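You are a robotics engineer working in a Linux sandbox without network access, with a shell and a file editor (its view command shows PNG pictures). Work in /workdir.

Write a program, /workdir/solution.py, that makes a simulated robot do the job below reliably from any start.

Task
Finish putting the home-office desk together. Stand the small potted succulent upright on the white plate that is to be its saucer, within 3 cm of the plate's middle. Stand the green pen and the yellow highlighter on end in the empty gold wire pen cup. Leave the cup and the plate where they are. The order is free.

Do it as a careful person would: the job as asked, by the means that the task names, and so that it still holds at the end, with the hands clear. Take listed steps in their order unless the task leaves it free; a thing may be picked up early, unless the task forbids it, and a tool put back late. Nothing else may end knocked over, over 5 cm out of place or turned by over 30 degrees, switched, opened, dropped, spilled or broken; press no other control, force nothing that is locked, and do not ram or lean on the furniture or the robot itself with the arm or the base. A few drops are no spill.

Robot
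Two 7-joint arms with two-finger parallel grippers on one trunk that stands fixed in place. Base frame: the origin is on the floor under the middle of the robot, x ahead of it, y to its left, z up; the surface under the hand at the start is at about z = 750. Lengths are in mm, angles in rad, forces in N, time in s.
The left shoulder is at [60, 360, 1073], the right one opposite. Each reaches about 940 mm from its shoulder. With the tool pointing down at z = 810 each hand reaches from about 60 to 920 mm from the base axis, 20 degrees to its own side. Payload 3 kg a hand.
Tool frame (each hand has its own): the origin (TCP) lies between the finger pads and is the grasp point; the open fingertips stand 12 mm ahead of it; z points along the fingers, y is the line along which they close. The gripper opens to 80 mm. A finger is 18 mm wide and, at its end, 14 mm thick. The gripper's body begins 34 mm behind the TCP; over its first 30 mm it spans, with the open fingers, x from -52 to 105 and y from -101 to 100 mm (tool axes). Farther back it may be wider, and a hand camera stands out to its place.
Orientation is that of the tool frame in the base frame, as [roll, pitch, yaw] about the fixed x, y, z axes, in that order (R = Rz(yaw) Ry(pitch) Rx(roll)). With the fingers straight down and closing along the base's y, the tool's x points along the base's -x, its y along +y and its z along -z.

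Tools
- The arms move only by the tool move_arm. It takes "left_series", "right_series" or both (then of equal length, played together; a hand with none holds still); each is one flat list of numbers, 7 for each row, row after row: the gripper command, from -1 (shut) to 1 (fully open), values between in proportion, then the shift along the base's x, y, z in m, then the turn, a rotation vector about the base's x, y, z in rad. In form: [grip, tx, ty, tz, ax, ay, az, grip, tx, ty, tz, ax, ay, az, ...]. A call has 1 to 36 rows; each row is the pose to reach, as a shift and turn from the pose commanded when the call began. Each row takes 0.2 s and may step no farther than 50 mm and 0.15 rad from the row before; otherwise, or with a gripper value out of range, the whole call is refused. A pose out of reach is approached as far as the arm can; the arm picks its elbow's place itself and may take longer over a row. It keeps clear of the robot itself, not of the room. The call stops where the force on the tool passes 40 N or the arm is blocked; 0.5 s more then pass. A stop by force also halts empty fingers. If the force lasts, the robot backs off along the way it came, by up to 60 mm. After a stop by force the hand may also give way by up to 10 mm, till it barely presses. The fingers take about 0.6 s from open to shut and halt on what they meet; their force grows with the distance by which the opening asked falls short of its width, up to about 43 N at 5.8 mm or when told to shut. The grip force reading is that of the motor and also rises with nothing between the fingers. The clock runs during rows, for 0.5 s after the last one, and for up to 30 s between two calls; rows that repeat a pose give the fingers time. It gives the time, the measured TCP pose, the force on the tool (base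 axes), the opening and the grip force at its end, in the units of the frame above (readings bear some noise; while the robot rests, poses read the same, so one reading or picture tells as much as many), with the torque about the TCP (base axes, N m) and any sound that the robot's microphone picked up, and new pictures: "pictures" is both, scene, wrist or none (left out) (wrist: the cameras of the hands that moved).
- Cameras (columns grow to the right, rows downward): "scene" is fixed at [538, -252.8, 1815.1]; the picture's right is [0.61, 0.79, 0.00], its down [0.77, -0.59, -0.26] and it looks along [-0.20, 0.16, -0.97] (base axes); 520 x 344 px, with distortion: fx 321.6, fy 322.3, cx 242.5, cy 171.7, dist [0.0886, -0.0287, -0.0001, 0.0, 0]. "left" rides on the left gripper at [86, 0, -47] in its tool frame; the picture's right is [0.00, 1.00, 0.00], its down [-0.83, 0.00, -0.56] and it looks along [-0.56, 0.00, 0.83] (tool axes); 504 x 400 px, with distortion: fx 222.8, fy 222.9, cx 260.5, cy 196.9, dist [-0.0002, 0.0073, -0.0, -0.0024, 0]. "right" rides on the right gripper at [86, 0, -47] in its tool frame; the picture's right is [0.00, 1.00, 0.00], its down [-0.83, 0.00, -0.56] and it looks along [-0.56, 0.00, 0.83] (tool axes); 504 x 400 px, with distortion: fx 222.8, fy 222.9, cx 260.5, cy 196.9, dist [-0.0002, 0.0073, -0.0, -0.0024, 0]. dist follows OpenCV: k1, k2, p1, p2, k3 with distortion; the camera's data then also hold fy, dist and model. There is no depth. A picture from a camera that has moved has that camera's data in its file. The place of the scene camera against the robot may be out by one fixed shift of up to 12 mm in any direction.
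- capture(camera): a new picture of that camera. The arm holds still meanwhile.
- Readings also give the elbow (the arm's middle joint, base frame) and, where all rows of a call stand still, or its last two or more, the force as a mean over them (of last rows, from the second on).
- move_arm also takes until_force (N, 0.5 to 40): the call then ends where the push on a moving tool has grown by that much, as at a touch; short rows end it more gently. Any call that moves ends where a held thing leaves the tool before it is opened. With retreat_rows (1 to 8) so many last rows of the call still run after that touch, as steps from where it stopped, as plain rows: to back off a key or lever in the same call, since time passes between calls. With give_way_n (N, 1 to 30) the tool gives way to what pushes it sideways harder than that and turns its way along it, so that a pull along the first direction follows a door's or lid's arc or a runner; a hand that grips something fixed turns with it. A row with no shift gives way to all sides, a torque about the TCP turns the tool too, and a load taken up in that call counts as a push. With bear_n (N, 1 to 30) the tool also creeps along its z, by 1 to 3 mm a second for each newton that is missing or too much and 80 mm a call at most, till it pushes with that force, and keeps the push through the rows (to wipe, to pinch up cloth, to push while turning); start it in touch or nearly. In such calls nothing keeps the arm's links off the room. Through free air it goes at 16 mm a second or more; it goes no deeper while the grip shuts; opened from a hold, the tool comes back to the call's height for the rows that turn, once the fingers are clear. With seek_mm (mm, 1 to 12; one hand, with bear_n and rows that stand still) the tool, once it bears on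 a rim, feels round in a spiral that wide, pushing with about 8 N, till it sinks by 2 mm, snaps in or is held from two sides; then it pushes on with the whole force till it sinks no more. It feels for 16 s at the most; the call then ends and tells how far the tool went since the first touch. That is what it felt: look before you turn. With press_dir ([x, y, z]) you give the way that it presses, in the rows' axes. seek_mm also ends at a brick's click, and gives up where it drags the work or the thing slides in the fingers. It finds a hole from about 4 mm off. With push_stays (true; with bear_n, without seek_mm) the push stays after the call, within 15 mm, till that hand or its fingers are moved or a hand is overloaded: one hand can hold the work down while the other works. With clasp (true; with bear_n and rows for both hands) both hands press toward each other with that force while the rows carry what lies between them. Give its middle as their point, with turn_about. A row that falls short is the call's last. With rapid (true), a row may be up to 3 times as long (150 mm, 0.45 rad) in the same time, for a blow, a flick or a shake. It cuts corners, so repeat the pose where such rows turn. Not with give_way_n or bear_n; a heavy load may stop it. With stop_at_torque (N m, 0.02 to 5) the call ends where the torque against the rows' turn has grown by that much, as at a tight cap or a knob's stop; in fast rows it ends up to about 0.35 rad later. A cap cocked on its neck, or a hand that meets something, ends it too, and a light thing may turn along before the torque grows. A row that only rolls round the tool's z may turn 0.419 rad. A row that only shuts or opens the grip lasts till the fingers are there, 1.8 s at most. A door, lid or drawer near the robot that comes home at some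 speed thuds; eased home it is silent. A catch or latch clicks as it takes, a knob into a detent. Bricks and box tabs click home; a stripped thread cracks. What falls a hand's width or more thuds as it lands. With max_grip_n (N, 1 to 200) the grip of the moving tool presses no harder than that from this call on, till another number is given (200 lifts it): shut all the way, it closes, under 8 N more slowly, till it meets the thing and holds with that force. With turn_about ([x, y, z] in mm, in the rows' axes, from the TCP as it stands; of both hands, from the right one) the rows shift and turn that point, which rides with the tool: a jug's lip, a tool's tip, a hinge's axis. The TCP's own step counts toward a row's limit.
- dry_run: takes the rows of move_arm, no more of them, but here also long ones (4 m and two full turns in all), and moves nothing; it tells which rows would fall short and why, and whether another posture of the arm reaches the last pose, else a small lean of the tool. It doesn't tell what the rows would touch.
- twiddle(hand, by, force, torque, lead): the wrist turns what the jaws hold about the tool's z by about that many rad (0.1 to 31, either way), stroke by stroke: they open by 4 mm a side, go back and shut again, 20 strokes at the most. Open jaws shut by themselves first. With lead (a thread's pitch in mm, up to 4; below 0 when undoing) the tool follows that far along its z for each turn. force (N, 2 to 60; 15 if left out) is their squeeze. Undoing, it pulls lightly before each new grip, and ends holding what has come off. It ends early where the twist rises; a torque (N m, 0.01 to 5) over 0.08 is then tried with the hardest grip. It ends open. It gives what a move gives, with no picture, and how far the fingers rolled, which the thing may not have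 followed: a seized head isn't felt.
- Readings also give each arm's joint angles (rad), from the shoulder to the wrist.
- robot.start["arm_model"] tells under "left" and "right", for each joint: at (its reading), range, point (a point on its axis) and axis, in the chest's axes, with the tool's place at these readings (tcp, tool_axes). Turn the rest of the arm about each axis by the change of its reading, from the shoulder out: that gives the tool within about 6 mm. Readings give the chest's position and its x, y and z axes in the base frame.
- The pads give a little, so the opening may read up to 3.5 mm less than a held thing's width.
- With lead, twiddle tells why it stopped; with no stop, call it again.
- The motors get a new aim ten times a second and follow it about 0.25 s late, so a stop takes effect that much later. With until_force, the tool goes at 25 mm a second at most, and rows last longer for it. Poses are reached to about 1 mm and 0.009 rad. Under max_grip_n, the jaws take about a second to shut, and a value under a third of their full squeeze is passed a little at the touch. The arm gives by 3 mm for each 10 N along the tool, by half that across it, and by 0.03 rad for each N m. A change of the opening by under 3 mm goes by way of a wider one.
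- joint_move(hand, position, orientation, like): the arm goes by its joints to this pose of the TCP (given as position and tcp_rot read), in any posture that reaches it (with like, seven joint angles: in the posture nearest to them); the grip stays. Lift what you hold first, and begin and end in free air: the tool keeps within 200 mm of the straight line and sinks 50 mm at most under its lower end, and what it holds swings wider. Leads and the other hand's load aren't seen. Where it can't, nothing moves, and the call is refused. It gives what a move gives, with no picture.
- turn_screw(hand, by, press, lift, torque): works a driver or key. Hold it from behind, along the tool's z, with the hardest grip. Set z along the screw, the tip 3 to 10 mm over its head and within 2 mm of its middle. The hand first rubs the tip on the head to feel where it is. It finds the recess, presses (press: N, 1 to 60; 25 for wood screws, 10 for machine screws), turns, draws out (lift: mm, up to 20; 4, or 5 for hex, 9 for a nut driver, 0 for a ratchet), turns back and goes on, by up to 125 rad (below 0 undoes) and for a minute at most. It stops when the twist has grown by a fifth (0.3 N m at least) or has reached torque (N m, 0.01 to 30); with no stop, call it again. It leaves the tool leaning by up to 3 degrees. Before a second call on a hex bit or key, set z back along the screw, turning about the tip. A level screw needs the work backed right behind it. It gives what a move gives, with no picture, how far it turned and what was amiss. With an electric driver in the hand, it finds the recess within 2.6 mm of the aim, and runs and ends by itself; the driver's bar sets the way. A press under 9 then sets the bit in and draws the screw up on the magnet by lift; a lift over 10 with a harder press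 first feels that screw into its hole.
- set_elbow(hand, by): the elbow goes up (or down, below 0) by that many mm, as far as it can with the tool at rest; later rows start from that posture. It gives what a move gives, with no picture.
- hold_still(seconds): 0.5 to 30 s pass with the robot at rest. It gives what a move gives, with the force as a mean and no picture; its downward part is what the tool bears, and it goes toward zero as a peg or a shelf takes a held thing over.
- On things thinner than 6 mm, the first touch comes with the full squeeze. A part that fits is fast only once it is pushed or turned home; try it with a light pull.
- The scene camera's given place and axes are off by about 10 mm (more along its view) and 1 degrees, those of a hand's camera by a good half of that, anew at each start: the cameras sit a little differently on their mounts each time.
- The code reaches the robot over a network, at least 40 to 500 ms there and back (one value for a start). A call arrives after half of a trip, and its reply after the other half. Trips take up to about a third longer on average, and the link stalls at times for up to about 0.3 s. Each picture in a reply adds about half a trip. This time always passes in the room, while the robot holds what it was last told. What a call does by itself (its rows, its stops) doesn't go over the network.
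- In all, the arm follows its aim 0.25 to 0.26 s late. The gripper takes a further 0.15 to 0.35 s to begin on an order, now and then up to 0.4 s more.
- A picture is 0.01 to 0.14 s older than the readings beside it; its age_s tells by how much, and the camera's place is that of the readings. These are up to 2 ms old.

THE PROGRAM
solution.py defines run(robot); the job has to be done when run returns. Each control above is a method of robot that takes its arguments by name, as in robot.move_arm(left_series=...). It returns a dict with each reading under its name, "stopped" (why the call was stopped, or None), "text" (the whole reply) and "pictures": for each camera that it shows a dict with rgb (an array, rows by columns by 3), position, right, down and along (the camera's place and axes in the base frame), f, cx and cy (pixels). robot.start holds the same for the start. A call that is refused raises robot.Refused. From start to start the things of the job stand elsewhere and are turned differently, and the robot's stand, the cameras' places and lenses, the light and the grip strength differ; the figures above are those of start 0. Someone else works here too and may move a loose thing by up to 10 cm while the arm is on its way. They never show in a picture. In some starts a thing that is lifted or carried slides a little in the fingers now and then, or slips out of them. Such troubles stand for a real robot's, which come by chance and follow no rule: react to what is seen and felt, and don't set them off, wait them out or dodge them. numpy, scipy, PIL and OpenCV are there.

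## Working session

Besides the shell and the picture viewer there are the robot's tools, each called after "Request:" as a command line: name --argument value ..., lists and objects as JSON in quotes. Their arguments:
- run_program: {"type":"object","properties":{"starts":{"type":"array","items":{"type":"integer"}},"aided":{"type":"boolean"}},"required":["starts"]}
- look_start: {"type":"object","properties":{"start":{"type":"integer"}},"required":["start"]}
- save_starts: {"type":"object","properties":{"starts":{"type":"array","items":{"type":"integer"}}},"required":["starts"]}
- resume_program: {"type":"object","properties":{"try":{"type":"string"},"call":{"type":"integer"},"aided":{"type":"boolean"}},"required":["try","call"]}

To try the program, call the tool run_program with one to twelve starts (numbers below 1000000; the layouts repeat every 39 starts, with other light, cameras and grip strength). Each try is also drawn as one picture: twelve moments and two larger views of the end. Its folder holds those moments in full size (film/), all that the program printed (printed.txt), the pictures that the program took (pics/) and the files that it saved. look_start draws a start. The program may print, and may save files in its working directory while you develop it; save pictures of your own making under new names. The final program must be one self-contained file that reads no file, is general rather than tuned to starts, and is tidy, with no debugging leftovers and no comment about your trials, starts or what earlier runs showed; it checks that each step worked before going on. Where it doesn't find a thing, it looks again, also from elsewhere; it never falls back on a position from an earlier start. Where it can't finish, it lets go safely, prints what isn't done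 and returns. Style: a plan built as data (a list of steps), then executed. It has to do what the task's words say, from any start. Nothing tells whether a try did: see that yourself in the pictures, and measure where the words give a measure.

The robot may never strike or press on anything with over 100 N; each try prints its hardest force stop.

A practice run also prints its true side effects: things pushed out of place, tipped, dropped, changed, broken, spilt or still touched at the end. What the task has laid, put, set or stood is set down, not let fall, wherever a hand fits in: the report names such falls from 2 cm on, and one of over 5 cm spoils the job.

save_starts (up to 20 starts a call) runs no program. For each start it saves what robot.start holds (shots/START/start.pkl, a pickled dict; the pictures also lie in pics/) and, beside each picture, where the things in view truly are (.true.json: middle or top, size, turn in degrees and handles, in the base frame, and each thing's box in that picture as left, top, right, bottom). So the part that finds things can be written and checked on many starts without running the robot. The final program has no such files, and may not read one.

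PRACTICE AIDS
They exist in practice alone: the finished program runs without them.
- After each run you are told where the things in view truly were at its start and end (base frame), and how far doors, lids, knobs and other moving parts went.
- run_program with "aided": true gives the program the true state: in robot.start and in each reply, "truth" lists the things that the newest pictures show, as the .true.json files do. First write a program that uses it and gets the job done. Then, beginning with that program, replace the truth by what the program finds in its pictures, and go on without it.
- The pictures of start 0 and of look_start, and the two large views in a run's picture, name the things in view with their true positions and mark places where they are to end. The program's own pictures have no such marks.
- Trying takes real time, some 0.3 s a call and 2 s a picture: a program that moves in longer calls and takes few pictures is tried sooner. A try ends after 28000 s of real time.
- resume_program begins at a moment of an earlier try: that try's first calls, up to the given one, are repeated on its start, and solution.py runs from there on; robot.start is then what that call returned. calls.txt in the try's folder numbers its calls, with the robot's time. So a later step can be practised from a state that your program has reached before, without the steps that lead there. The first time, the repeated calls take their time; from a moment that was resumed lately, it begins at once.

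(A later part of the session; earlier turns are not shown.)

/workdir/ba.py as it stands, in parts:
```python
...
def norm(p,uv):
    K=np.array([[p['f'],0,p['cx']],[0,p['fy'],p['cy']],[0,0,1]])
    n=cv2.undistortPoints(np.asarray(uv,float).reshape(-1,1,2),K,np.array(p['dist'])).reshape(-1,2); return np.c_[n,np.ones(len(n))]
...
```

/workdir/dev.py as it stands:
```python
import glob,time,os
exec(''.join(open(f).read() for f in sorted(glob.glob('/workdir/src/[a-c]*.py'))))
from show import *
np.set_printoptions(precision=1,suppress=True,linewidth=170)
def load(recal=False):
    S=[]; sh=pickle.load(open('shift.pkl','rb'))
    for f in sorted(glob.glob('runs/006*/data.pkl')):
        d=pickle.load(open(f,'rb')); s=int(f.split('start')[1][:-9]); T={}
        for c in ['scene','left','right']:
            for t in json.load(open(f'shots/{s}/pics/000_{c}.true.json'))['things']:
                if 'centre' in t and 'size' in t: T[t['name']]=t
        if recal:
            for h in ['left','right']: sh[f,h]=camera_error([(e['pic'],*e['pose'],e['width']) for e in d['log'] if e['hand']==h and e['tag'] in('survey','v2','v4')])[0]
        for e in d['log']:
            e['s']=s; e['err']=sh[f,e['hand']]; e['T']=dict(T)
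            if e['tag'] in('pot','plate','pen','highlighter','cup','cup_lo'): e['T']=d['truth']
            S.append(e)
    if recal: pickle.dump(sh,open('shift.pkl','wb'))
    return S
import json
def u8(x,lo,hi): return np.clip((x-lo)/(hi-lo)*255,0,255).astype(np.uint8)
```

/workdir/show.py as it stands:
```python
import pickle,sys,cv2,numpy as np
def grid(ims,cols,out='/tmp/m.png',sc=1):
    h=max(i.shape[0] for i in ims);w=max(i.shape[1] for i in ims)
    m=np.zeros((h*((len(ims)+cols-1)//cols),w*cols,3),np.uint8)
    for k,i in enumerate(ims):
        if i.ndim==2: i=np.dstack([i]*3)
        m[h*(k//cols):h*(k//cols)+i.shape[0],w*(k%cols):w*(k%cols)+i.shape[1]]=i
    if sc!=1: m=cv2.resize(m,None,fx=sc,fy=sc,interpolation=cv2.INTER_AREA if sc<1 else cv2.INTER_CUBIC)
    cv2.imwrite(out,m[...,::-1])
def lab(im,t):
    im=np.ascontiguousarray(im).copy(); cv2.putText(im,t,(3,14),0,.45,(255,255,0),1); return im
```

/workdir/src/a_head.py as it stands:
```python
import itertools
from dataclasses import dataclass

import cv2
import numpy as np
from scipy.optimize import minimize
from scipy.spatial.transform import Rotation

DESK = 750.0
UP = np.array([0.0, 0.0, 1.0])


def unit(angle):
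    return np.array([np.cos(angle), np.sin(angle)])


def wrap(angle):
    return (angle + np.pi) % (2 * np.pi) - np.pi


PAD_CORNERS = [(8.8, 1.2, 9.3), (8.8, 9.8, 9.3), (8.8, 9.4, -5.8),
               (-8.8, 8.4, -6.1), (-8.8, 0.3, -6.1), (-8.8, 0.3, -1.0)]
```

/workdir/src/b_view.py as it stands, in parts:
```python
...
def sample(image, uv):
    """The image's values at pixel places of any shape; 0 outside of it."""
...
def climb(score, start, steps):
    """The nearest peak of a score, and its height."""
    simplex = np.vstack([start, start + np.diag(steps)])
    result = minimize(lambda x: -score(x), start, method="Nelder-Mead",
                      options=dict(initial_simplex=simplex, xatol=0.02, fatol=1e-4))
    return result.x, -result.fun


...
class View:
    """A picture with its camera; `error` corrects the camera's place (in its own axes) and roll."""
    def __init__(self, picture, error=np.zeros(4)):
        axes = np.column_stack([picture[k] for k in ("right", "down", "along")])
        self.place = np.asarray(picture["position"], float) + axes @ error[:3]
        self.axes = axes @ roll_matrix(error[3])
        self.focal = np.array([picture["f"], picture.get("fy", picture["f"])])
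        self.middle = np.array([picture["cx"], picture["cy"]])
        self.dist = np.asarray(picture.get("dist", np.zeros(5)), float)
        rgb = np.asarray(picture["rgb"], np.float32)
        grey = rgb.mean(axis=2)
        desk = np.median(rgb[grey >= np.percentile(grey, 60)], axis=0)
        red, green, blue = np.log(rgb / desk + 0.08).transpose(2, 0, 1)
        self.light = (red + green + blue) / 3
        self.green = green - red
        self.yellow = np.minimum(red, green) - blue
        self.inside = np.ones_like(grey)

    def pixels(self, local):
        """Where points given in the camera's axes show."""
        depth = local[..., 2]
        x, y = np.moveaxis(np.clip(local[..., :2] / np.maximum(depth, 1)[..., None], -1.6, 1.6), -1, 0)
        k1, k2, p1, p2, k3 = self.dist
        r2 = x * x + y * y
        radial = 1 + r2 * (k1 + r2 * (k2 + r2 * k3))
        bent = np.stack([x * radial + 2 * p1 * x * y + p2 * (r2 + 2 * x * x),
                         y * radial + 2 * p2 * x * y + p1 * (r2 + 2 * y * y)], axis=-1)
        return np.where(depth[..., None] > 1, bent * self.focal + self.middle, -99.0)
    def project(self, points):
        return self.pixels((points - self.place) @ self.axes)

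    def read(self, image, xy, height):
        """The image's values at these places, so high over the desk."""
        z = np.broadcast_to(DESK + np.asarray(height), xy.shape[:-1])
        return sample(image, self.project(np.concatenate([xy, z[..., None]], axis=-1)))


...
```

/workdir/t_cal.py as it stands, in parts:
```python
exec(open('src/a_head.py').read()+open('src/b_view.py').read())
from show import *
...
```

View /tmp/m.png

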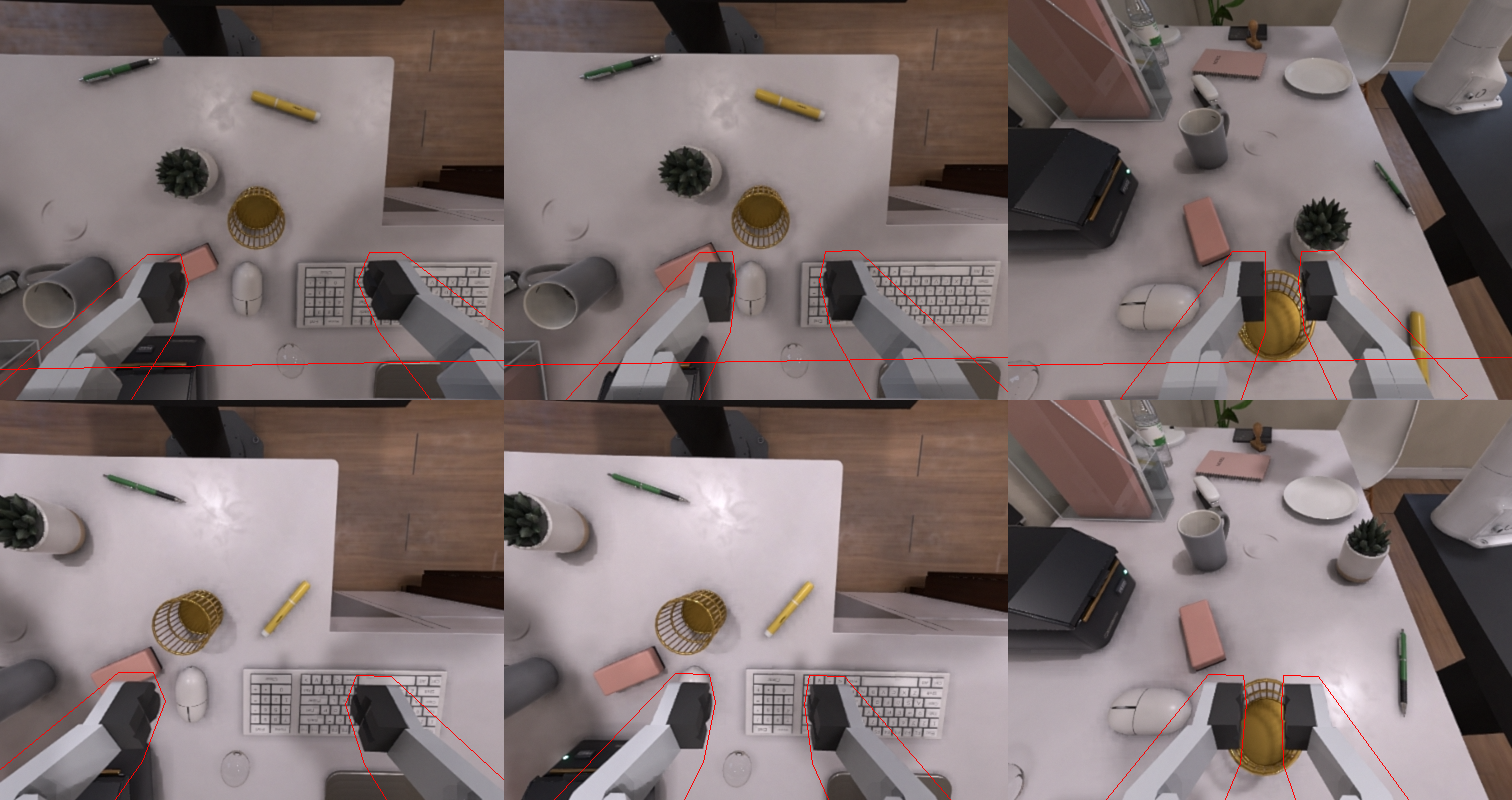

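```bash
cd /workdir; python - <<'E'
s=open('src/b_view.py').read()
s=s.replace("""        self.yellow = np.minimum(red, green) - blue
        self.inside = np.ones_like(grey)
""","""        self.yellow = np.minimum(red, green) - blue
        self.leaf = cv2.GaussianBlur(green - (red + blue) / 2, (0, 0), 1.5)
        self.dark = -self.light
        self.inside = np.ones_like(grey)

    def hide_hand(self, place, axes, width):
        \"\"\"Leaves the camera's own fingers and palm out of what counts as seen.\"\"\"
        parts = [[(x, side * (width / 2 + y), z) for x in (-10, 10) for y, z in FINGER_OUTLINE] for side in (1, -1)]
        for part in parts + [list(itertools.product([30], (-100, 100), (-36, -50)))]:
            corners = self.project(np.array(part) @ axes.T + place).astype(np.int32)
            cv2.fillConvexPoly(self.inside, cv2.convexHull(corners), 0)
""")
open('src/b_view.py','w').write(s)
s=open('src/a_head.py').read()
s+="FINGER_OUTLINE = [(0, 11), (13, 11), (22, -10), (34, -34), (10, -34), (0, -10)]\n"
open('src/a_head.py','w').write(s)
E
cat > src/c_find.py <<'E'


# ---------------------------------------------------------------- finding things

MAP_STEP = 2.5
MAP = np.stack(np.meshgrid(np.arange(150, 850, MAP_STEP), np.arange(-750, 750, MAP_STEP), indexing="ij"), -1)


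def patch(reach, step):
    ticks = np.arange(-reach, reach + step / 2, step)
    return np.stack(np.meshgrid(ticks, ticks, indexing="ij"), -1)


def peaks(view, image, height, shapes, count=5):
    """The places on the desk where the image looks most like one of the shapes, each with that shape's index."""
    flat = view.read(image * view.inside, MAP, height)
    answers = np.array([cv2.filter2D(flat, -1, np.float32(shape)) for shape in shapes])
    best = answers.max(axis=0)
    tops = np.argwhere(best == cv2.dilate(best, np.ones((17, 17))))
    tops = tops[np.argsort(-best[tuple(tops.T)])[:count]]
    return [(MAP[i, j], answers[:, i, j].argmax()) for i, j in tops]


def contrast(inner, outer):
    """A shape that measures a region against its surroundings."""
    return inner / inner.sum() - (outer & ~inner) / (outer & ~inner).sum()


@dataclass(frozen=True)
class Round:
    """A round thing, told by a blot of colour and by circles: (image, radius, height, taps, weights)."""
    name: str
    radius: float
    height: float
    blot: tuple
    circles: tuple
    sure: float

    def score(self, view, xy):
        ways = unit(np.linspace(0, 2 * np.pi, 72, endpoint=False)).T
        total = 0
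        for image, radius, height, taps, weights in self.circles:
            places = xy[..., None, None, :] + ways[:, None] * (radius + np.array(taps))[:, None]
            uv = view.project(lift(places, height))
            signal = np.tanh(sample(getattr(view, image), uv) @ weights)
            total = total + (signal * sample(view.inside, uv).min(axis=-1)).mean(axis=-1)
        return total / len(self.circles)

    def fit(self, view, xy):
        places = xy + patch(16, 2).reshape(-1, 2)
        return climb(lambda p: self.score(view, p), places[self.score(view, places).argmax()], [1, 1])

    def search(self, view):
        image, limit, radius, height = self.blot
        distance = np.linalg.norm(patch(radius + 20, MAP_STEP), axis=-1)
        shape = contrast(distance < radius, distance < radius + 20)
        blots = peaks(view, np.clip(getattr(view, image), -limit, limit), height, [shape])
        return [self.fit(view, xy) for xy, _ in blots]


@dataclass(frozen=True)
class Stick:
    """A pen, told by its bands: for each image, the stretches from its middle where that image is high."""
    name: str
    length: float
    radius: float
    bands: tuple
    sure: float

    def stations(self):
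        return np.arange(-self.length / 2 - 10, self.length / 2 + 10, 1.5)

    @staticmethod
    def within(stations, stretches):
        return np.any([(stations > a) & (stations < b) for a, b in stretches], axis=0)

    def score(self, view, middle, way):
        """How well the picture shows it with this middle and direction (0..1)."""
        stations, across = self.stations(), np.array([-2.2, -1.4, -0.65, 0, 0.65, 1.4, 2.2])
        side = np.cross(way, middle - view.place)
        side *= self.radius / np.linalg.norm(side)
        uv = view.project(middle + stations[:, None, None] * way + across[:, None] * side).reshape(-1, 2)
        seen = sample(view.inside, uv)
        total = 0
        for image, stretches in self.bands:
            model = np.outer(self.within(stations, stretches), abs(across) < 1).ravel()
            values = sample(getattr(view, image), uv)
            values = (values - values @ seen / (seen.sum() + 1)) * seen
            total += np.mean(values * model) / model.std() / np.sqrt(np.mean(values ** 2) + 0.05 ** 2)
        return total / len(self.bands)

    def fit(self, view, pose):
        def lying(p):
            return self.score(view, lift(p[:2], self.radius), np.append(unit(p[2] / 60), 0))
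        best, score = climb(lying, pose * [1, 1, 60], [3, 3, 3])
        return best / [1, 1, 60], score

    def search(self, view):
        image, stretches = self.bands[0]
        headings = np.linspace(0, 2 * np.pi, 48, endpoint=False)
        offsets = patch(MAP_STEP * 32, MAP_STEP)
        shapes = []
        for heading in headings:
            along, aside = offsets @ unit(heading), abs(offsets @ unit(heading + np.pi / 2))
            shapes.append(contrast(self.within(along, stretches) & (aside < self.radius),
                                   (abs(along) < self.length / 2 + 8) & (aside < self.radius + 8)))
        found = []
        for xy, k in peaks(view, np.clip(getattr(view, image), 0, 0.6), self.radius, shapes, 4):
            coloured = (stretches[0][0] + stretches[-1][1]) * unit(headings[k])
            found += [self.fit(view, np.append(xy, headings[k])),
                      self.fit(view, np.append(xy + coloured, headings[k] + np.pi))]
        return found


SUCCULENT = Round("succulent", 42, 120, ("leaf", 0.12, 38, 90),
                  (("light", 36, 74, (-1.5, 1.5), (-1.5, 1.5)), ("light", 36, 88, (-14, 14), (-1, 1)),
                   ("leaf", 36, 88, (-20, 16), (10, -10))), 0.4)
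PLATE = Round("plate", 99, 20, ("leaf", 0.025, 99, 19),
              (("leaf", 99, 19, (-14, -8, 8, 14), (20, 20, -20, -20)), ("light", 99, 19, (-2, 2), (6, -6))), 0.3)
CUP = Round("pen cup", 43, 103, ("yellow", 0.9, 37, 3),
            (("yellow", 41.5, 101.5, (-4, 0, 4), (-2, 4, -2)), ("yellow", 37, 3, (-5, 7), (3, -3))), 0.4)
PEN = Stick("green pen", 142, 4.8, (("green", ((-63.5, -16.5), (-13.5, 18))), ("dark", ((-63.5, 55),))), 0.5)
HIGHLIGHTER = Stick("yellow highlighter", 122, 8.3, (("yellow", ((-52, 16.5), (20.5, 61))),), 0.6)
E
python - <<'E'
s=open('/workdir/src/b_view.py').read()
s=s.replace("""        z = np.broadcast_to(DESK + np.asarray(height), xy.shape[:-1])
        return sample(image, self.project(np.concatenate([xy, z[..., None]], axis=-1)))
""","""        return sample(image, self.project(lift(xy, height)))
""")
open('/workdir/src/b_view.py','w').write(s)
s=open('/workdir/src/a_head.py').read()
s=s.replace("def wrap(","""def lift(xy, height):
    \"\"\"The points so high over these places on the desk.\"\"\"
    return np.concatenate([xy, np.full(np.shape(xy)[:-1] + (1,), DESK + height)], axis=-1)


def wrap(""")
open('/workdir/src/a_head.py','w').write(s)
E
cat >> dev.py <<'E'
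def vw(e):
    v=View(e['pic'],e['err']); v.hide_hand(*e['pose'],e['width']); return v
TH={'potted succulent':SUCCULENT,'side plate':PLATE,'pen cup':CUP,'pen':PEN,'highlighter':HIGHLIGHTER}
E
cat > t1.py <<'E'
from dev import *
S=load(); n=sys.argv[1]; th=TH[n]; out=[]; t0=time.time()
for e in S:
    if e['tag'] in('half',) or n not in e['T']: continue
    if len(sys.argv)>2 and e['tag'] not in sys.argv[2:]: continue
    v=vw(e); t=e['T'][n]; c=np.array(t['centre'][:2])
    vis=v.read(v.inside,c+patch(30,10),t['size'][2]/2).mean()
    f=sorted(th.search(v),key=lambda a:-a[1])
    good=[a for a in f if np.linalg.norm(a[0][:2]-c)<25]; bad=[a for a in f if np.linalg.norm(a[0][:2]-c)>=25]
    d=good[0][0][:2]-c if good else np.full(2,np.nan)
    dy=np.degrees(wrap(good[0][0][2]-np.radians(t['yaw']))) if good and isinstance(th,Stick) else 0
    out.append((e['s'],e['tag'],e['hand'],vis,good[0][1] if good else -1,bad[0][1] if bad else -1,*d,dy,np.linalg.norm(v.place-t['centre']),bad[0][0][:2] if bad else None))
print('time',(time.time()-t0)/len(out))
for k in sorted({o[1:3] for o in out}):
    a=np.array([o[3:10] for o in out if o[1:3]==k]); g=a[(a[:,0]>.9)]; gg=g[g[:,1]>th.sure]
    print(k,len(g),len(gg),'good',np.round(np.percentile(g[:,1],[0,50])*100) if len(g) else '','bad max',round(a[:,2].max(),2), *(['mean',gg[:,3:6].mean(0),'max',abs(gg[:,3:6]).max(0)] if len(gg) else []))
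for o in out:
    if o[5]>th.sure*.85 or (o[3]>.9 and o[4]<th.sure and o[9]<480): print(o[:3],np.round(o[3:6],2)*100,np.array(o[6:10]),o[10])
E
(python t1.py pen > /tmp/a.txt &  python t1.py highlighter > /tmp/b.txt; wait); cat /tmp/a.txt /tmp/b.txt
```

```text
time 0.7436966697374979
('cup', 'left') 12 12 good [73. 84.] bad max 0.69 mean [ 0.5 -0.  -0.2] max [6.4 5.2 1.5]
('cup_lo', 'left') 12 12 good [71. 83.] bad max 0.7 mean [ 0.2 -0.4 -0.1] max [5.5 5.8 2.1]
('highlighter', 'left') 2 2 good [76. 81.] bad max 0.72 mean [-0.5 -3.2 -0.2] max [4.2 5.2 1.1]
('pen', 'left') 12 12 good [77. 87.] bad max 0.74 mean [ 1.3 -1.3 -0.6] max [5.6 4.  3.4]
('plate', 'right') 1 1 good [87. 87.] bad max 0.73 mean [-0.6  2.4  0.5] max [0.6 2.4 0.5]
('pot', 'right') 4 4 good [72. 83.] bad max 0.71 mean [ 3.2  2.7 -1.2] max [5.4 4.7 2.1]
('pot_hi', 'right') 2 2 good [80. 85.] bad max 0.68 mean [ 3.1  0.9 -0.3] max [4.3 1.7 1.8]
('survey', 'left') 12 12 good [77. 86.] bad max 0.7 mean [ 0.9 -1.9 -0.4] max [8.5 6.3 3.5]
('survey', 'right') 12 11 good [39. 85.] bad max 0.71 mean [ 0.7  1.6 -0.3] max [5.9 6.2 1.9]
('v1', 'left') 2 2 good [78. 81.] bad max 0.68 mean [-0.6 -1.1 -1.4] max [0.8 2.8 2.1]
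('v1', 'right') 4 4 good [72. 83.] bad max 0.72 mean [-0.2  3.7 -0.1] max [3.2 6.8 1.6]
('v2', 'left') 9 9 good [74. 81.] bad max 0.76 mean [-1.1 -2.4 -0.6] max [5.2 5.4 1.8]
('v2', 'right') 1 1 good [80. 80.] bad max 0.66 mean [-2.4 -2.8  0.8] max [2.4 2.8 0.8]
('v3', 'left') 5 5 good [79. 86.] bad max 0.67 mean [ 1.4 -2.2 -0.5] max [6.3 6.2 1.9]
('v3', 'right') 3 3 good [77. 88.] bad max 0.72 mean [ 1.2 -0.1  0.3] max [2.2 3.6 1.7]
('v4', 'left') 12 12 good [73. 85.] bad max 0.69 mean [ 0.7 -1.6 -0.4] max [9.1 6.4 2.3]
('v4', 'right') 12 10 good [34. 84.] bad max 0.68 mean [ 0.2  2.1 -0.2] max [2.7 6.1 2.2]
(0, 'survey', 'left') [100.  77.  60.] [ -2.3  -2.9  -3.5 498.2] [317.7 -63.5]
(0, 'survey', 'right') [100.  85.  70.] [ -2.2   3.   -1.4 481.1] [317.6 -58.2]
(0, 'v1', 'right') [100.  80.  67.] [ -1.7   3.7  -1.6 448.7] [317.7 -56.5]
(0, 'v2', 'left') [100.  74.  55.] [ -4.1  -1.6  -1.7 462.2] [315.4 -61.5]
(0, 'v4', 'left') [100.  73.  56.] [ -1.7  -2.8  -2.3 455.7] [317.5 -63.5]
(0, 'v4', 'right') [100.  76.  63.] [ -2.4   2.9  -2.2 446.3] [317.4 -59.5]
(0, 'pen', 'left') [100.  77.  59.] [ -2.5  -0.3  -3.4 229.1] [318.2 -61.2]
(0, 'cup', 'left') [100.  74.  57.] [  3.    2.1  -1.5 502.7] [322.7 -58.2]
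(0, 'cup_lo', 'left') [100.  71.  54.] [  2.9   2.8  -1.6 432.3] [323.  -58.5]
(1, 'survey', 'left') [100.  87.  64.] [  1.7  -5.2  -0.4 451.3] [399.9  28.1]
(1, 'survey', 'right') [100.  39.  57.] [  6.7  -2.7   0.3 491.9] [404.1  29.9]
(1, 'v1', 'left') [82. 82. 60.] [  4.6   0.5  -0.3 342.7] [404.3  34.3]
(1, 'v2', 'left') [98. 86. 63.] [ -2.3  -3.3   0.4 408.8] [395.1  29.5]
(1, 'v3', 'left') [100.  90.  64.] [  1.4  -2.2  -0.8 369.9] [397.3  32.1]
(1, 'v3', 'right') [81. 52. 50.] [  6.9  -0.6   0.5 419.9] [408.8  29.8]
(1, 'v4', 'left') [100.  81.  60.] [  0.5  -4.2  -0.1 384.9] [398.8  29.4]
(1, 'v4', 'right') [100.  34.  42.] [  17.2    0.9 -147.5  442. ] [392.8  30.3]
(1, 'pot_hi', 'right') [71. 62. 62.] [ 15.3  -0.8  -0.6 262.3] [483.1  26.7]
(1, 'pot', 'right') [100.  72.  50.] [  5.4   0.8  -2.1 202.2] [406.3  35.1]
(1, 'pen', 'left') [100.  89.  68.] [  5.4  -1.1  -0.7 215.3] [403.8  32.5]
(1, 'cup', 'left') [98. 85. 63.] [  6.4   1.8  -0.1 387. ] [402.9  35.1]
(1, 'cup_lo', 'left') [100.  85.  64.] [  4.4   2.2   0.4 288.2] [400.7  35. ]
(13, 'survey', 'left') [100.  88.  69.] [  0.9  -0.2  -0.2 463. ] [326.8 -19.3]
(13, 'survey', 'right') [100.  82.  65.] [  1.1   3.   -1.9 518.8] [326.6 -13.6]
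(13, 'v1', 'right') [48. 52. 54.] [ -3.4  -6.7   1.5 488.4] [325.1 -21.4]
(13, 'v2', 'left') [100.  88.  69.] [  0.1  -3.7  -0.5 424.5] [326.4 -21.2]
(13, 'v4', 'left') [100.  85.  65.] [  0.8  -0.1  -1.1 414.4] [326.5 -18.1]
(13, 'v4', 'right') [100.  77.  59.] [  2.2   3.   -1.9 481.6] [328.6 -13.3]
(13, 'pot_hi', 'right') [86. 88. 66.] [  0.7   4.9  -1.3 308.5] [325.7 -13.7]
(13, 'pot', 'right') [96. 82. 71.] [  0.4   4.7  -1.3 252.5] [327.  -12.1]
(13, 'pen', 'left') [100.  87.  67.] [ -0.9  -2.7  -1.3 231.7] [325.  -19.6]
(13, 'cup', 'left') [100.  83.  64.] [ -2.7   1.1  -1.5 421.3] [323.6 -15.4]
(13, 'cup_lo', 'left') [100.  78.  59.] [ -2.4   0.1  -2.1 336.5] [323.4 -17.6]
(15, 'survey', 'left') [100.  86.  66.] [  8.5  -0.3   1.1 537.7] [304.1 -56.5]
(15, 'survey', 'right') [100.  88.  66.] [  2.7  -1.3   0.5 449.4] [298.8 -57.9]
(15, 'v1', 'right') [100.  87.  64.] [  3.2   0.3   0.6 403.3] [299.2 -56.6]
(15, 'v2', 'left') [91. 75. 71.] [  5.2  -5.4   0.3 519. ] [304.3 -66.7]
(15, 'v4', 'left') [100.  86.  66.] [  9.1   0.9   1.7 499. ] [304.5 -55.4]
(15, 'v4', 'right') [100.  85.  64.] [  2.7  -0.6   0.6 411.5] [298.5 -57. ]
(15, 'highlighter', 'left') [69. 71. 72.] [ -1.9  -7.8  -2.6 572.9] [296.2 -62. ]
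(15, 'pen', 'left') [100.  87.  65.] [  3.4  -4.    0.5 220.5] [301.2 -63.8]
(15, 'cup', 'left') [100.  86.  66.] [  1.6   1.2   1.2 463.2] [296.9 -54.5]
(15, 'cup_lo', 'left') [100.  86.  67.] [  2.4  -0.5   1.8 383.6] [297.1 -56.2]
(2, 'survey', 'left') [100.  85.  60.] [  0.2  -2.   -1.4 464.7] [357.2 -12.2]
(2, 'survey', 'right') [100.  88.  71.] [  0.4   1.7  -0.3 512.2] [358.2  -9.5]
(2, 'v1', 'right') [100.  86.  72.] [  0.4   4.1  -0.2 490.8] [357.7  -3.5]
(2, 'v2', 'left') [100.  80.  58.] [ -3.3  -3.   -1.8 424.4] [351.8  -0.9]
(2, 'v3', 'left') [55. 70. 59.] [  0.5  -1.5  -2.5 353. ] [357.8 -15.9]
(2, 'v3', 'right') [22. 59. 60.] [  2.6   1.6  -2.7 413. ] [360.2 -13.9]
(2, 'v4', 'left') [100.  79.  56.] [ -0.3  -1.1  -1.6 414.5] [356.8  -9.8]
(2, 'v4', 'right') [100.  85.  68.] [  0.2   2.   -0.8 473.8] [357.8  -9.5]
(2, 'plate', 'right') [100.  87.  73.] [ -0.6   2.4   0.5 326. ] [358.5  -9.7]
(2, 'pen', 'left') [100.  81.  57.] [ -1.6  -1.6  -2.3 230.7] [352.9  -1.9]
(2, 'cup_lo', 'left') [100.  78.  54.] [  2.5   3.   -0.7 363.2] [360.3  -7.6]
(22, 'survey', 'left') [100.  86.  48.] [  4.4   2.4   0.4 435.6] [377.3  47. ]
(22, 'v1', 'left') [88. 76. 58.] [ 15.5   5.3   0.8 333.5] [390.9  49.8]
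(22, 'v2', 'left') [100.  86.  59.] [  4.4   0.5   0.7 388.5] [376.5  44.7]
(22, 'v3', 'left') [100.  86.  62.] [  6.3   2.2   1.2 344.7] [377.2  45.8]
(22, 'v4', 'left') [100.  89.  59.] [  4.1   2.8   0.3 370.3] [376.6  47.2]
(22, 'v4', 'right') [100.  35.  40.] [ -0.7   8.2  10.2 468.5] [422.6  16. ]
(22, 'pot_hi', 'right') [100.  80.  55.] [  4.3   1.7  -1.8 274.4] [374.7  47.4]
(22, 'pot', 'right') [100.  83.  59.] [  5.    2.4  -1.7 220.8] [378.1  48.6]
(22, 'pen', 'left') [100.  88.  64.] [  5.6   1.8  -0.7 196.2] [379.1  46.9]
(22, 'cup', 'left') [100.  88.  58.] [ -1.6   1.5   0.1 415.1] [370.9  46.2]
(22, 'cup_lo', 'left') [100.  85.  56.] [ -2.7   0.9   0.7 327.6] [368.3  44.9]
(3, 'survey', 'left') [100.  86.  65.] [ -0.8   0.1  -0.5 452.2] [454.3  -4.4]
(3, 'survey', 'right') [100.  85.  65.] [ -0.9   6.2  -0.4 504.9] [454.4   1.5]
(3, 'v1', 'left') [98. 78. 62.] [ -0.8   0.7  -0.6 343.6] [453.   10.3]
(3, 'v1', 'right') [62. 79. 66.] [ -3.   10.8  -0.  472.7] [452.4   9. ]
(3, 'v2', 'left') [100.  78.  56.] [ -1.6  -0.5  -1.3 410.4] [452.8  -5. ]
(3, 'v3', 'left') [100.  89.  66.] [ -1.3  -0.9  -0.1 370.4] [454.3  -4.5]
(3, 'v3', 'right') [73. 71. 72.] [ -1.3   1.3   1.3 436.9] [455.1  -2.7]
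(3, 'v4', 'left') [100.  82.  61.] [ -1.1  -0.3  -1.3 385. ] [453.3  -3.8]
(3, 'v4', 'right') [100.  84.  66.] [ -0.9   6.1  -0.5 453.4] [454.2   5.5]
(3, 'pot_hi', 'right') [57. 79. 65.] [  0.4   2.   -0.9 260. ] [455.3  -1.4]
(3, 'pot', 'right') [86. 83. 66.] [ -0.3   2.7  -0.6 195.9] [454.9  -1.1]
(3, 'plate', 'right') [   0. -100.   47.] [  nan   nan   0.  413.2] [592.6  56.7]
(3, 'pen', 'left') [100.  80.  58.] [ -0.8  -0.   -1.3 233.3] [453.9  -3.4]
(3, 'cup', 'left') [100.  81.  62.] [ -0.6   0.9  -0.7 440.4] [454.5  -1.4]
(3, 'cup_lo', 'left') [100.  75.  55.] [ -0.3   0.6  -0.6 351.6] [455.   -2.8]
(4, 'survey', 'left') [100.  88.  68.] [  2.7  -2.6   0.4 463.6] [439.6  48.9]
(4, 'survey', 'right') [100.  84.  64.] [ -0.1   1.1   0.8 484.1] [436.6  52.6]
(4, 'v1', 'left') [39. 62. 62.] [  2.4  -4.3   0.1 352.6] [441.2  52.3]
(4, 'v2', 'left') [87. 76. 76.] [  4.2  -2.3   0.5 422.2] [441.1  48.9]
(4, 'v3', 'left') [100.  85.  67.] [  2.6  -6.2  -0.9 376.6] [440.   44.4]
(4, 'v3', 'right') [86. 74. 58.] [ -0.2   0.2   0.2 405.8] [432.7  40.3]
(4, 'v4', 'left') [100.  87.  69.] [  2.5  -2.5   0.6 399.7] [439.6  49.5]
(4, 'v4', 'right') [100.  84.  61.] [  0.4   2.2   0.9 436.2] [436.9  52.9]
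(4, 'pot', 'right') [57. 75. 69.] [  1.7  -1.9   1.7 192.9] [438.3  51.4]
(4, 'plate', 'right') [71. 62. 59.] [  1.    3.    0.5 380.4] [413.9 -21.9]
(4, 'pen', 'left') [100.  87.  74.] [  1.2  -3.7   1.2 225.5] [438.8  49.9]
(4, 'cup', 'left') [100.  88.  69.] [ -2.6  -5.2   0.4 415.3] [434.   44.7]
(4, 'cup_lo', 'left') [100.  87.  70.] [ -1.7  -5.8   0.3 324.4] [435.   43.6]
(5, 'survey', 'left') [100.  81.  63.] [ -2.8  -0.4  -0.6 502.6] [449.7 -99.4]
(5, 'survey', 'right') [100.  83.  63.] [ -0.9  -2.7   0.5 449.7] [ 453.3 -101.5]
(5, 'v1', 'right') [78. 84. 65.] [ -0.9  -1.    0.4 400.7] [451.2 -99.6]
(5, 'v2', 'right') [91. 80. 66.] [ -2.4  -2.8   0.8 350.2] [ 452.2 -101.4]
(5, 'v3', 'left') [44. 49. 46.] [  9.9  -1.   -5.8 426.1] [ 457.3 -101.9]
(5, 'v3', 'right') [100.  88.  70.] [ -0.6  -2.5   0.6 356.7] [ 454.5 -101.5]
(5, 'v4', 'left') [100.  78.  60.] [ -3.2   0.8  -0.7 448.5] [450.2 -97.8]
(5, 'v4', 'right') [100.  84.  63.] [ -1.7  -1.9   0.6 397. ] [ 451.7 -100.4]
(5, 'pen', 'left') [100.  90.  68.] [ -1.3  -1.3   1.  191.8] [452.7 -99.7]
(5, 'cup', 'left') [100.  73.  56.] [ -4.8  -2.8  -0.6 452.8] [441.9 -99.7]
(6, 'survey', 'left') [100.  86.  65.] [ -1.4  -6.3  -1.5 433.9] [521.4  69.6]
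(6, 'survey', 'right') [100.  88.  65.] [  1.9   3.7   1.1 509.6] [517.5  75.3]
(6, 'v1', 'left') [100.  85.  68.] [ -0.4  -2.8  -2.1 326.8] [515.8  67.4]
(6, 'v1', 'right') [85. 70. 60.] [ -1.2   6.8   0.5 485.2] [514.   77.6]
(6, 'v3', 'left') [100.  79.  59.] [ -2.1  -4.   -1.9 366.9] [513.6  66.2]
(6, 'v3', 'right') [98. 89. 66.] [  2.2   3.6   1.7 451.3] [517.4  75.7]
(6, 'v4', 'right') [100.  85.  64.] [  1.4   3.5   0.5 456.5] [528.2  84.7]
(6, 'pot_hi', 'right') [100.  90.  68.] [  1.8   0.1   1.3 303.5] [517.4  72.5]
(6, 'pot', 'right') [100.  90.  67.] [  2.2   2.8   0.2 260.9] [518.2  74. ]
(6, 'highlighter', 'left') [100.  76.  60.] [ -4.2  -5.2  -1.1 346. ] [516.6  69.3]
(6, 'pen', 'left') [100.  89.  67.] [  3.8  -0.4  -0.5 212.9] [520.1  70.4]
(6, 'cup', 'left') [100.  89.  67.] [  2.7  -1.7  -0.3 383.3] [526.9  77.1]
(6, 'cup_lo', 'left') [100.  89.  69.] [  0.7  -1.8  -0.8 288. ] [525.3  77. ]
(7, 'survey', 'right') [100.  90.  63.] [  0.   -2.2   0.3 478.8] [375.2  -0. ]
(7, 'v2', 'left') [47. 61. 49.] [  1.3   0.    1.4 434.2] [377.   -0.9]
(7, 'v3', 'left') [80. 83. 62.] [  4.6  -5.    0.6 379.6] [373.3   6.7]
(7, 'v3', 'right') [98. 77. 61.] [  2.1  -1.3  -1.5 387.3] [377.4   2.3]
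(7, 'v4', 'left') [100.  86.  59.] [  3.   -3.    1.8 415.1] [378.3   0.3]
(7, 'v4', 'right') [100.  88.  60.] [  0.   -1.7   0.6 428.9] [374.4   2. ]
(7, 'pot', 'right') [33. 43. 44.] [ 10.8 -13.3 177.5 253.1] [424.6 -74.1]
(7, 'highlighter', 'left') [100.  86.  60.] [  3.2  -1.2   0.6 269.1] [374.3   8. ]
(7, 'pen', 'left') [100.  89.  64.] [  2.9  -2.6   1.  202.8] [372.5   8.5]
(7, 'cup_lo', 'left') [100.  81.  55.] [  4.   -1.1   1.  350.5] [369.   15.1]
(8, 'survey', 'left') [100.  90.  70.] [ -3.5  -1.6   0.2 473.9] [310.  -33.9]
(8, 'survey', 'right') [100.  79.  62.] [  0.    5.8  -1.2 487.3] [314.2 -24.6]
(8, 'v1', 'right') [100.  72.  60.] [ -2.7   6.8   0.6 463.1] [312.9 -23.2]
(8, 'v2', 'left') [100.  90.  69.] [ -2.9   0.6   0.2 440.6] [311.1 -31.2]
(8, 'v4', 'left') [100.  90.  69.] [ -3.9  -2.8  -0.1 427.3] [309.5 -34.8]
(8, 'v4', 'right') [100.  77.  59.] [  0.4   5.4  -0.3 449.2] [314.9 -25.5]
(8, 'pen', 'left') [100.  86.  67.] [ -0.1   0.9  -0.7 232. ] [313.  -31.3]
(8, 'cup', 'left') [100.  89.  69.] [ -0.5  -1.4   0.1 425.3] [313.7 -32.7]
(8, 'cup_lo', 'left') [100.  90.  69.] [ -1.8  -2.9  -0.2 343.2] [311.6 -34.7]
time 0.6571536777066249
('cup', 'left') 0 0 good  bad max 0.7
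('cup_lo', 'left') 1 1 good [96. 96.] bad max 0.72 mean [ 0.4 -0.4  1.1] max [0.4 0.4 1.1]
('highlighter', 'left') 12 12 good [88. 94.] bad max 0.76 mean [3.4 0.  0. ] max [5.9 6.9 1.5]
('pen', 'left') 2 2 good [94. 96.] bad max 0.78 mean [ 4.9  1.8 -0.8] max [9.9 4.7 1.1]
('plate', 'right') 0 0 good  bad max 0.69
('pot', 'right') 0 0 good  bad max 0.75
('pot_hi', 'right') 2 2 good [87. 88.] bad max 0.68 mean [ 2.9 -6.4 89.4] max [  3.   12.2 179.4]
('survey', 'left') 12 12 good [95. 96.] bad max 0.44 mean [ 1.  -0.7 -0.1] max [3.6 4.8 1. ]
('survey', 'right') 1 1 good [93. 93.] bad max 0.7 mean [-1.8  0.2  0.5] max [1.8 0.2 0.5]
('v1', 'left') 12 12 good [94. 96.] bad max 0.48 mean [1.5 0.8 0.1] max [5.6 4.4 1.2]
('v1', 'right') 1 1 good [91. 91.] bad max 0.79 mean [1.7 2.3 0.7] max [1.7 2.3 0.7]
('v2', 'left') 12 12 good [95. 96.] bad max 0.69 mean [ 0.4 -0.7 -0. ] max [3.3 4.2 1.3]
('v2', 'right') 0 0 good  bad max 0.75
('v3', 'left') 11 11 good [95. 96.] bad max 0.65 mean [ 2.  -0.6 -0.1] max [4.6 4.2 1.3]
('v3', 'right') 1 1 good [92. 92.] bad max 0.78 mean [-0.4  1.6  0.3] max [0.4 1.6 0.3]
('v4', 'left') 12 12 good [95. 96.] bad max 0.52 mean [ 0.6 -0.3 -0. ] max [2.8 3.3 0.7]
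('v4', 'right') 1 1 good [91. 91.] bad max 0.78 mean [-1.5  1.4  0.9] max [1.5 1.4 0.9]
(0, 'survey', 'right') [   0. -100.   62.] [  nan   nan   0.  648.7] [ 603.9 -669.2]
(0, 'v1', 'right') [   0. -100.   54.] [  nan   nan   0.  651.8] [547.3 210.2]
(0, 'v2', 'right') [   0. -100.   58.] [  nan   nan   0.  554.5] [ 607.1 -666.4]
(0, 'v3', 'right') [   0. -100.   63.] [  nan   nan   0.  586.7] [ 609.2 -661.7]
(0, 'pot_hi', 'right') [   0. -100.   53.] [  nan   nan   0.  296.4] [532.7 238.1]
(0, 'pot', 'right') [  13. -100.   67.] [  nan   nan   0.  239.4] [610.6 325. ]
(0, 'plate', 'right') [   0. -100.   63.] [  nan   nan   0.  711.4] [ 612.8 -661. ]
(0, 'highlighter', 'left') [100.  93.  57.] [  1.8   5.3  -1.1 213.7] [646.2 197.7]
(0, 'pen', 'left') [   0. -100.   65.] [  nan   nan   0.  224.6] [ 595.1 -667. ]
(0, 'cup_lo', 'left') [47. 71. 64.] [ -0.9 -10.1 178.5 302.1] [359.3 225.8]
(1, 'survey', 'right') [   0. -100.   53.] [  nan   nan   0.  668.8] [ 278.7 -617.6]
(1, 'v1', 'right') [   0. -100.   53.] [ nan  nan   0. 666.] [594.1 125.3]
(1, 'v2', 'left') [100.  97.  52.] [ -1.2  -2.9  -1.  326.8] [521.2  86.4]
(1, 'v2', 'right') [   0. -100.   56.] [  nan   nan   0.  572.3] [ 241.4 -592.6]
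(1, 'v3', 'left') [100.  96.  56.] [  3.7  -1.8  -0.8 370.1] [574.5 126.9]
(1, 'v3', 'right') [   0. -100.   72.] [  nan   nan   0.  639.9] [643.9 184. ]
(1, 'pot_hi', 'right') [   4. -100.   52.] [  nan   nan   0.  419.2] [528.8 134.3]
(1, 'plate', 'right') [   0. -100.   60.] [  nan   nan   0.  721.4] [ 613.5 -763. ]
(1, 'highlighter', 'left') [100.  96.  56.] [  3.8   3.1  -1.4 217.4] [645.1 119.4]
(1, 'pen', 'left') [98. 94. 67.] [  9.9   4.7  -1.1 381.4] [783.7  99.8]
(1, 'cup', 'left') [   0. -100.   63.] [ nan  nan   0. 380.] [ 285.5 -434.3]
(1, 'cup_lo', 'left') [   0. -100.   61.] [  nan   nan   0.  281.4] [ 286.9 -322.2]
(13, 'survey', 'right') [   0. -100.   57.] [  nan   nan   0.  669.8] [ 275.1 -630.2]
(13, 'v1', 'right') [   0. -100.   56.] [  nan   nan   0.  664.6] [ 235.4 -252.9]
(13, 'v2', 'left') [100.  96.  52.] [  3.   -2.4  -0.8 316.1] [526.3  88.9]
(13, 'v2', 'right') [   0. -100.   62.] [  nan   nan   0.  569.3] [ 276.4 -598.9]
(13, 'v3', 'left') [100.  95.  56.] [  3.   -2.   -1.1 350.3] [577.  131.2]
(13, 'v3', 'right') [   0. -100.   67.] [  nan   nan   0.  636.9] [640.9 179.4]
(13, 'pot_hi', 'right') [   5. -100.   68.] [  nan   nan   0.  511.2] [575.8 208.2]
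(13, 'pot', 'right') [   0. -100.   61.] [  nan   nan   0.  491.6] [536.9 142.5]
(13, 'plate', 'right') [   0. -100.   65.] [  nan   nan   0.  768.9] [ 609.2 -766. ]
(13, 'pen', 'left') [   0. -100.   56.] [  nan   nan   0.  224.4] [ 279.2 -211. ]
(13, 'cup', 'left') [   0. -100.   61.] [  nan   nan   0.  368.9] [ 274.3 -438.5]
(13, 'cup_lo', 'left') [   0. -100.   70.] [  nan   nan   0.  269.6] [274.3 -30.9]
(15, 'v1', 'right') [   0. -100.   63.] [  nan   nan   0.  680.5] [842.3  16. ]
(15, 'v2', 'right') [   0. -100.   70.] [  nan   nan   0.  574.8] [ 233.2 -207.7]
(15, 'v3', 'left') [100.  97.  52.] [  2.1   0.3  -0.4 358.6] [530.5 131.7]
(15, 'v3', 'right') [   0. -100.   53.] [  nan   nan   0.  638.7] [517.5  95.1]
(15, 'v4', 'right') [   0. -100.   71.] [  nan   nan   0.  634.5] [ 235.2 -215.7]
(15, 'pot_hi', 'right') [   0. -100.   65.] [  nan   nan   0.  472.6] [581.  180.2]
(15, 'pot', 'right') [   0. -100.   61.] [ nan  nan   0. 448.] [535.7 104.7]
(15, 'plate', 'right') [   0. -100.   67.] [  nan   nan   0.  806.5] [ 562.1 -764.6]
(15, 'highlighter', 'left') [100.  88.  71.] [  1.7  -6.9   1.1 216.1] [ 580.3 -148.6]
(15, 'pen', 'left') [   0. -100.   71.] [  nan   nan   0.  347.7] [ 233.3 -274.3]
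(15, 'cup', 'left') [   0. -100.   67.] [  nan   nan   0.  389.2] [ 223.9 -437.6]
(15, 'cup_lo', 'left') [   0. -100.   68.] [  nan   nan   0.  290.2] [ 850.2 -114.3]
(2, 'survey', 'right') [   0. -100.   61.] [  nan   nan   0.  713.2] [ 226.  -618.6]
(2, 'v1', 'right') [   0. -100.   79.] [  nan   nan   0.  729.1] [234.2 -53.4]
(2, 'v2', 'left') [100.  96.  69.] [  0.6   0.   -0.6 323.5] [ 223.6 -235.1]
(2, 'v2', 'right') [   0. -100.   75.] [  nan   nan   0.  607.6] [ 231.6 -188.1]
(2, 'v3', 'right') [   0. -100.   58.] [  nan   nan   0.  664.4] [ 559.1 -664.3]
(2, 'v4', 'right') [   0. -100.   78.] [  nan   nan   0.  680.4] [235.2  -7.6]
(2, 'pot_hi', 'right') [   0. -100.   67.] [  nan   nan   0.  426.2] [583.8 282. ]
(2, 'pot', 'right') [   0. -100.   63.] [  nan   nan   0.  393.4] [583.1 266.4]
(2, 'plate', 'right') [   0. -100.   58.] [  nan   nan   0.  587.6] [522.4 185.2]
(2, 'highlighter', 'left') [100.  91.  59.] [  2.9   6.1  -0.2 223. ] [526.5 289.1]
(2, 'pen', 'left') [   0. -100.   63.] [  nan   nan   0.  238.3] [ 227.9 -159.4]
(2, 'cup', 'left') [   0. -100.   67.] [  nan   nan   0.  375.9] [819.5   6.4]
(2, 'cup_lo', 'left') [   0. -100.   72.] [  nan   nan   0.  272.5] [853.3 -18. ]
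(22, 'survey', 'right') [   0. -100.   64.] [  nan   nan   0.  644.8] [ 293.8 -625.1]
(22, 'v2', 'right') [   0. -100.   64.] [  nan   nan   0.  539.6] [ 309.1 -556.9]
(22, 'v3', 'left') [100.  96.  65.] [  4.6  -0.2   0.3 354.5] [679.6  90.8]
(22, 'v3', 'right') [   0. -100.   63.] [  nan   nan   0.  611.5] [ 655.4 -717.9]
(22, 'v4', 'right') [   0. -100.   59.] [  nan   nan   0.  599.7] [ 326.2 -612.9]
(22, 'pot_hi', 'right') [100.  87.  63.] [  3.   -0.6  -0.7 413. ] [663.1 286.7]
(22, 'pot', 'right') [71. 70. 75.] [ 24.2  -3.6   4.8 389.6] [688.3 291.8]
(22, 'plate', 'right') [   0. -100.   68.] [  nan   nan   0.  676.4] [ 660.1 -716. ]
(22, 'highlighter', 'left') [100.  96.  76.] [  5.9  -1.3   0.  212.3] [730.2 148.8]
(22, 'pen', 'left') [  54. -100.   68.] [  nan   nan   0.  359.6] [804.3 336.4]
(22, 'cup', 'left') [  14. -100.   55.] [  nan   nan   0.  353.6] [ 646.1 -708.5]
(22, 'cup_lo', 'left') [   4. -100.   63.] [  nan   nan   0.  247.8] [ 652.5 -698.5]
(3, 'survey', 'right') [   0. -100.   70.] [  nan   nan   0.  747.8] [ 300.6 -610. ]
(3, 'v1', 'right') [   0. -100.   53.] [  nan   nan   0.  749.2] [ 327.5 -334.5]
(3, 'v2', 'right') [   0. -100.   65.] [  nan   nan   0.  651.8] [ 316.4 -538.5]
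(3, 'v3', 'right') [   0. -100.   66.] [  nan   nan   0.  699.2] [ 666.7 -663.3]
(3, 'v4', 'right') [   0. -100.   61.] [  nan   nan   0.  715.4] [ 332.4 -585.6]
(3, 'pot_hi', 'right') [   0. -100.   65.] [  nan   nan   0.  442.1] [694.3 264.6]
(3, 'pot', 'right') [   0. -100.   65.] [  nan   nan   0.  406.3] [638.  204.8]
(3, 'plate', 'right') [   0. -100.   69.] [  nan   nan   0.  699.4] [ 666. -662.]
(3, 'highlighter', 'left') [100.  96.  75.] [  3.8   3.5   0.3 219.6] [700.1 236.1]
(3, 'pen', 'left') [   0. -100.   63.] [  nan   nan   0.  244.2] [ 646.7 -663.6]
(3, 'cup', 'left') [   0. -100.   61.] [  nan   nan   0.  420.5] [ 318.7 -348.4]
(3, 'cup_lo', 'left') [   0. -100.   56.] [  nan   nan   0.  330.5] [ 659.2 -688.5]
(4, 'survey', 'right') [   0. -100.   60.] [  nan   nan   0.  650.2] [ 275.1 -617.7]
(4, 'v3', 'left') [100.  96.  56.] [  0.9   0.4   1.3 313.2] [554.2 123.5]
(4, 'v3', 'right') [   0. -100.   59.] [ nan  nan   0. 598.] [ 613.7 -704.9]
(4, 'pot_hi', 'right') [   0. -100.   62.] [  nan   nan   0.  381.7] [640.5 239.6]
(4, 'pot', 'right') [   0. -100.   70.] [  nan   nan   0.  342.1] [657.8 242.5]
(4, 'plate', 'right') [   0. -100.   68.] [  nan   nan   0.  586.9] [ 277.  -130.8]
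(4, 'highlighter', 'left') [100.  92.  58.] [  2.5   5.    1.5 216.9] [699.6 265. ]
(4, 'pen', 'left') [   0. -100.   78.] [  nan   nan   0.  202.1] [ 281.3 -183.3]
(4, 'cup', 'left') [   0. -100.   61.] [  nan   nan   0.  374.7] [ 267.3 -398.8]
(5, 'survey', 'right') [   0. -100.   66.] [  nan   nan   0.  700.8] [ 302.2 -631.1]
(5, 'v1', 'right') [   0. -100.   55.] [  nan   nan   0.  707.7] [ 236.3 -254.7]
(5, 'v2', 'right') [   0. -100.   59.] [ nan  nan   0. 605.] [ 258.4 -604.9]
(5, 'v3', 'left') [100.  95.  60.] [  1.9  -0.4  -0.2 355.6] [703.2 118.6]
(5, 'v3', 'right') [   0. -100.   65.] [  nan   nan   0.  668.5] [706.5 176.4]
(5, 'v4', 'left') [100.  97.  52.] [ -0.5   1.1  -0.2 325. ] [575.   89.1]
(5, 'v4', 'right') [   0. -100.   54.] [  nan   nan   0.  659.9] [ 328.9 -614.9]
(5, 'pot_hi', 'right') [   0. -100.   51.] [  nan   nan   0.  438.7] [633.9  99.3]
(5, 'pot', 'right') [   0. -100.   51.] [  nan   nan   0.  408.9] [640.3  98.9]
(5, 'plate', 'right') [   0. -100.   63.] [  nan   nan   0.  741.5] [ 664.4 -764.7]
(5, 'highlighter', 'left') [100.  93.  55.] [  5.1  -0.4   1.5 208.5] [697.9  73.8]
(5, 'cup', 'left') [   0. -100.   60.] [  nan   nan   0.  393.6] [ 322.7 -449.6]
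(6, 'survey', 'right') [   0. -100.   64.] [ nan  nan   0. 640.] [ 299.9 -624.7]
(6, 'v2', 'left') [100.  95.  52.] [ -0.8  -1.1   0.2 306.8] [625.2 175.7]
(6, 'v2', 'right') [   0. -100.   67.] [  nan   nan   0.  533.8] [ 321.  -553.5]
(6, 'v3', 'left') [100.  96.  65.] [  1.8  -1.9  -0.5 320.6] [680.   83.5]
(6, 'v3', 'right') [   0. -100.   66.] [  nan   nan   0.  594.8] [ 664.1 -710.6]
(6, 'v4', 'right') [   0. -100.   61.] [  nan   nan   0.  599.1] [ 333.7 -599.2]
(6, 'pot_hi', 'right') [   0. -100.   60.] [  nan   nan   0.  429.4] [719.7 247.4]
(6, 'pot', 'right') [   0. -100.   71.] [  nan   nan   0.  400.4] [760.8 275.4]
(6, 'plate', 'right') [   0. -100.   68.] [  nan   nan   0.  664.2] [ 667.7 -708.6]
(6, 'highlighter', 'left') [100.  95.  69.] [  3.4  -4.9  -0.7 206.5] [707.6 -39.1]
(6, 'pen', 'left') [82. 92. 58.] [  1.7   2.9   1.5 337.9] [817.  459.8]
(6, 'cup', 'left') [   2. -100.   63.] [  nan   nan   0.  363.5] [ 334.7 -380.4]
(6, 'cup_lo', 'left') [   0. -100.   66.] [  nan   nan   0.  262.5] [ 656.9 -702.1]
(7, 'survey', 'right') [100.  93.  56.] [ -1.8   0.2   0.5 508.4] [574.6 134.6]
(7, 'v2', 'right') [   0. -100.   60.] [  nan   nan   0.  403.6] [ 305.6 -583.5]
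(7, 'v3', 'left') [100.  96.  64.] [ -0.3  -4.2   0.1 371.4] [705.  113.9]
(7, 'v3', 'right') [100.  92.  78.] [ -0.4   1.6   0.3 456.9] [697.2 168.2]
(7, 'pot_hi', 'right') [100.  90.  64.] [  2.8 -12.2 179.4 343.9] [694.4 184.6]
(7, 'pot', 'right') [65. 71. 74.] [  1.9  -5.   -1.8 310.4] [518.6  15. ]
(7, 'plate', 'right') [   0. -100.   66.] [  nan   nan   0.  607.1] [ 658.5 -764.1]
(7, 'highlighter', 'left') [100.  95.  63.] [  0.7  -3.7   0.5 205. ] [675.6 -14.5]
(7, 'pen', 'left') [100.  97.  57.] [ -0.2  -1.2  -0.4 230.6] [611.9  78. ]
(7, 'cup', 'left') [53. 70. 61.] [   2.3  -10.6 -178.7  364.8] [522.7  -0.5]
(8, 'survey', 'right') [   0. -100.   58.] [  nan   nan   0.  649.7] [ 566.6 -706.7]
(8, 'v1', 'right') [   0. -100.   70.] [  nan   nan   0.  658.3] [835.2  39.7]
(8, 'v2', 'left') [100.  96.  68.] [ -1.6   1.6   0.1 311.4] [831.8 -73.3]
(8, 'v2', 'right') [   0. -100.   72.] [  nan   nan   0.  544.4] [ 235.4 -275.7]
(8, 'v3', 'left') [100.  97.  51.] [ -0.5  -0.6   0.2 314.1] [515.4 186.3]
(8, 'v4', 'right') [   0. -100.   75.] [  nan   nan   0.  614.2] [ 235.  -215.9]
(8, 'pot_hi', 'right') [   0. -100.   56.] [  nan   nan   0.  496.4] [525.8 145.7]
(8, 'plate', 'right') [   0. -100.   68.] [  nan   nan   0.  702.8] [ 567.  -709.8]
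(8, 'highlighter', 'left') [100.  96.  66.] [  3.9  -0.9  -0.1 212.7] [623.4 131.8]
(8, 'cup', 'left') [   0. -100.   70.] [  nan   nan   0.  359.9] [ 226.6 -394.2]
(8, 'cup_lo', 'left') [   0. -100.   65.] [  nan   nan   0.  255.9] [ 556.3 -732.5]
```

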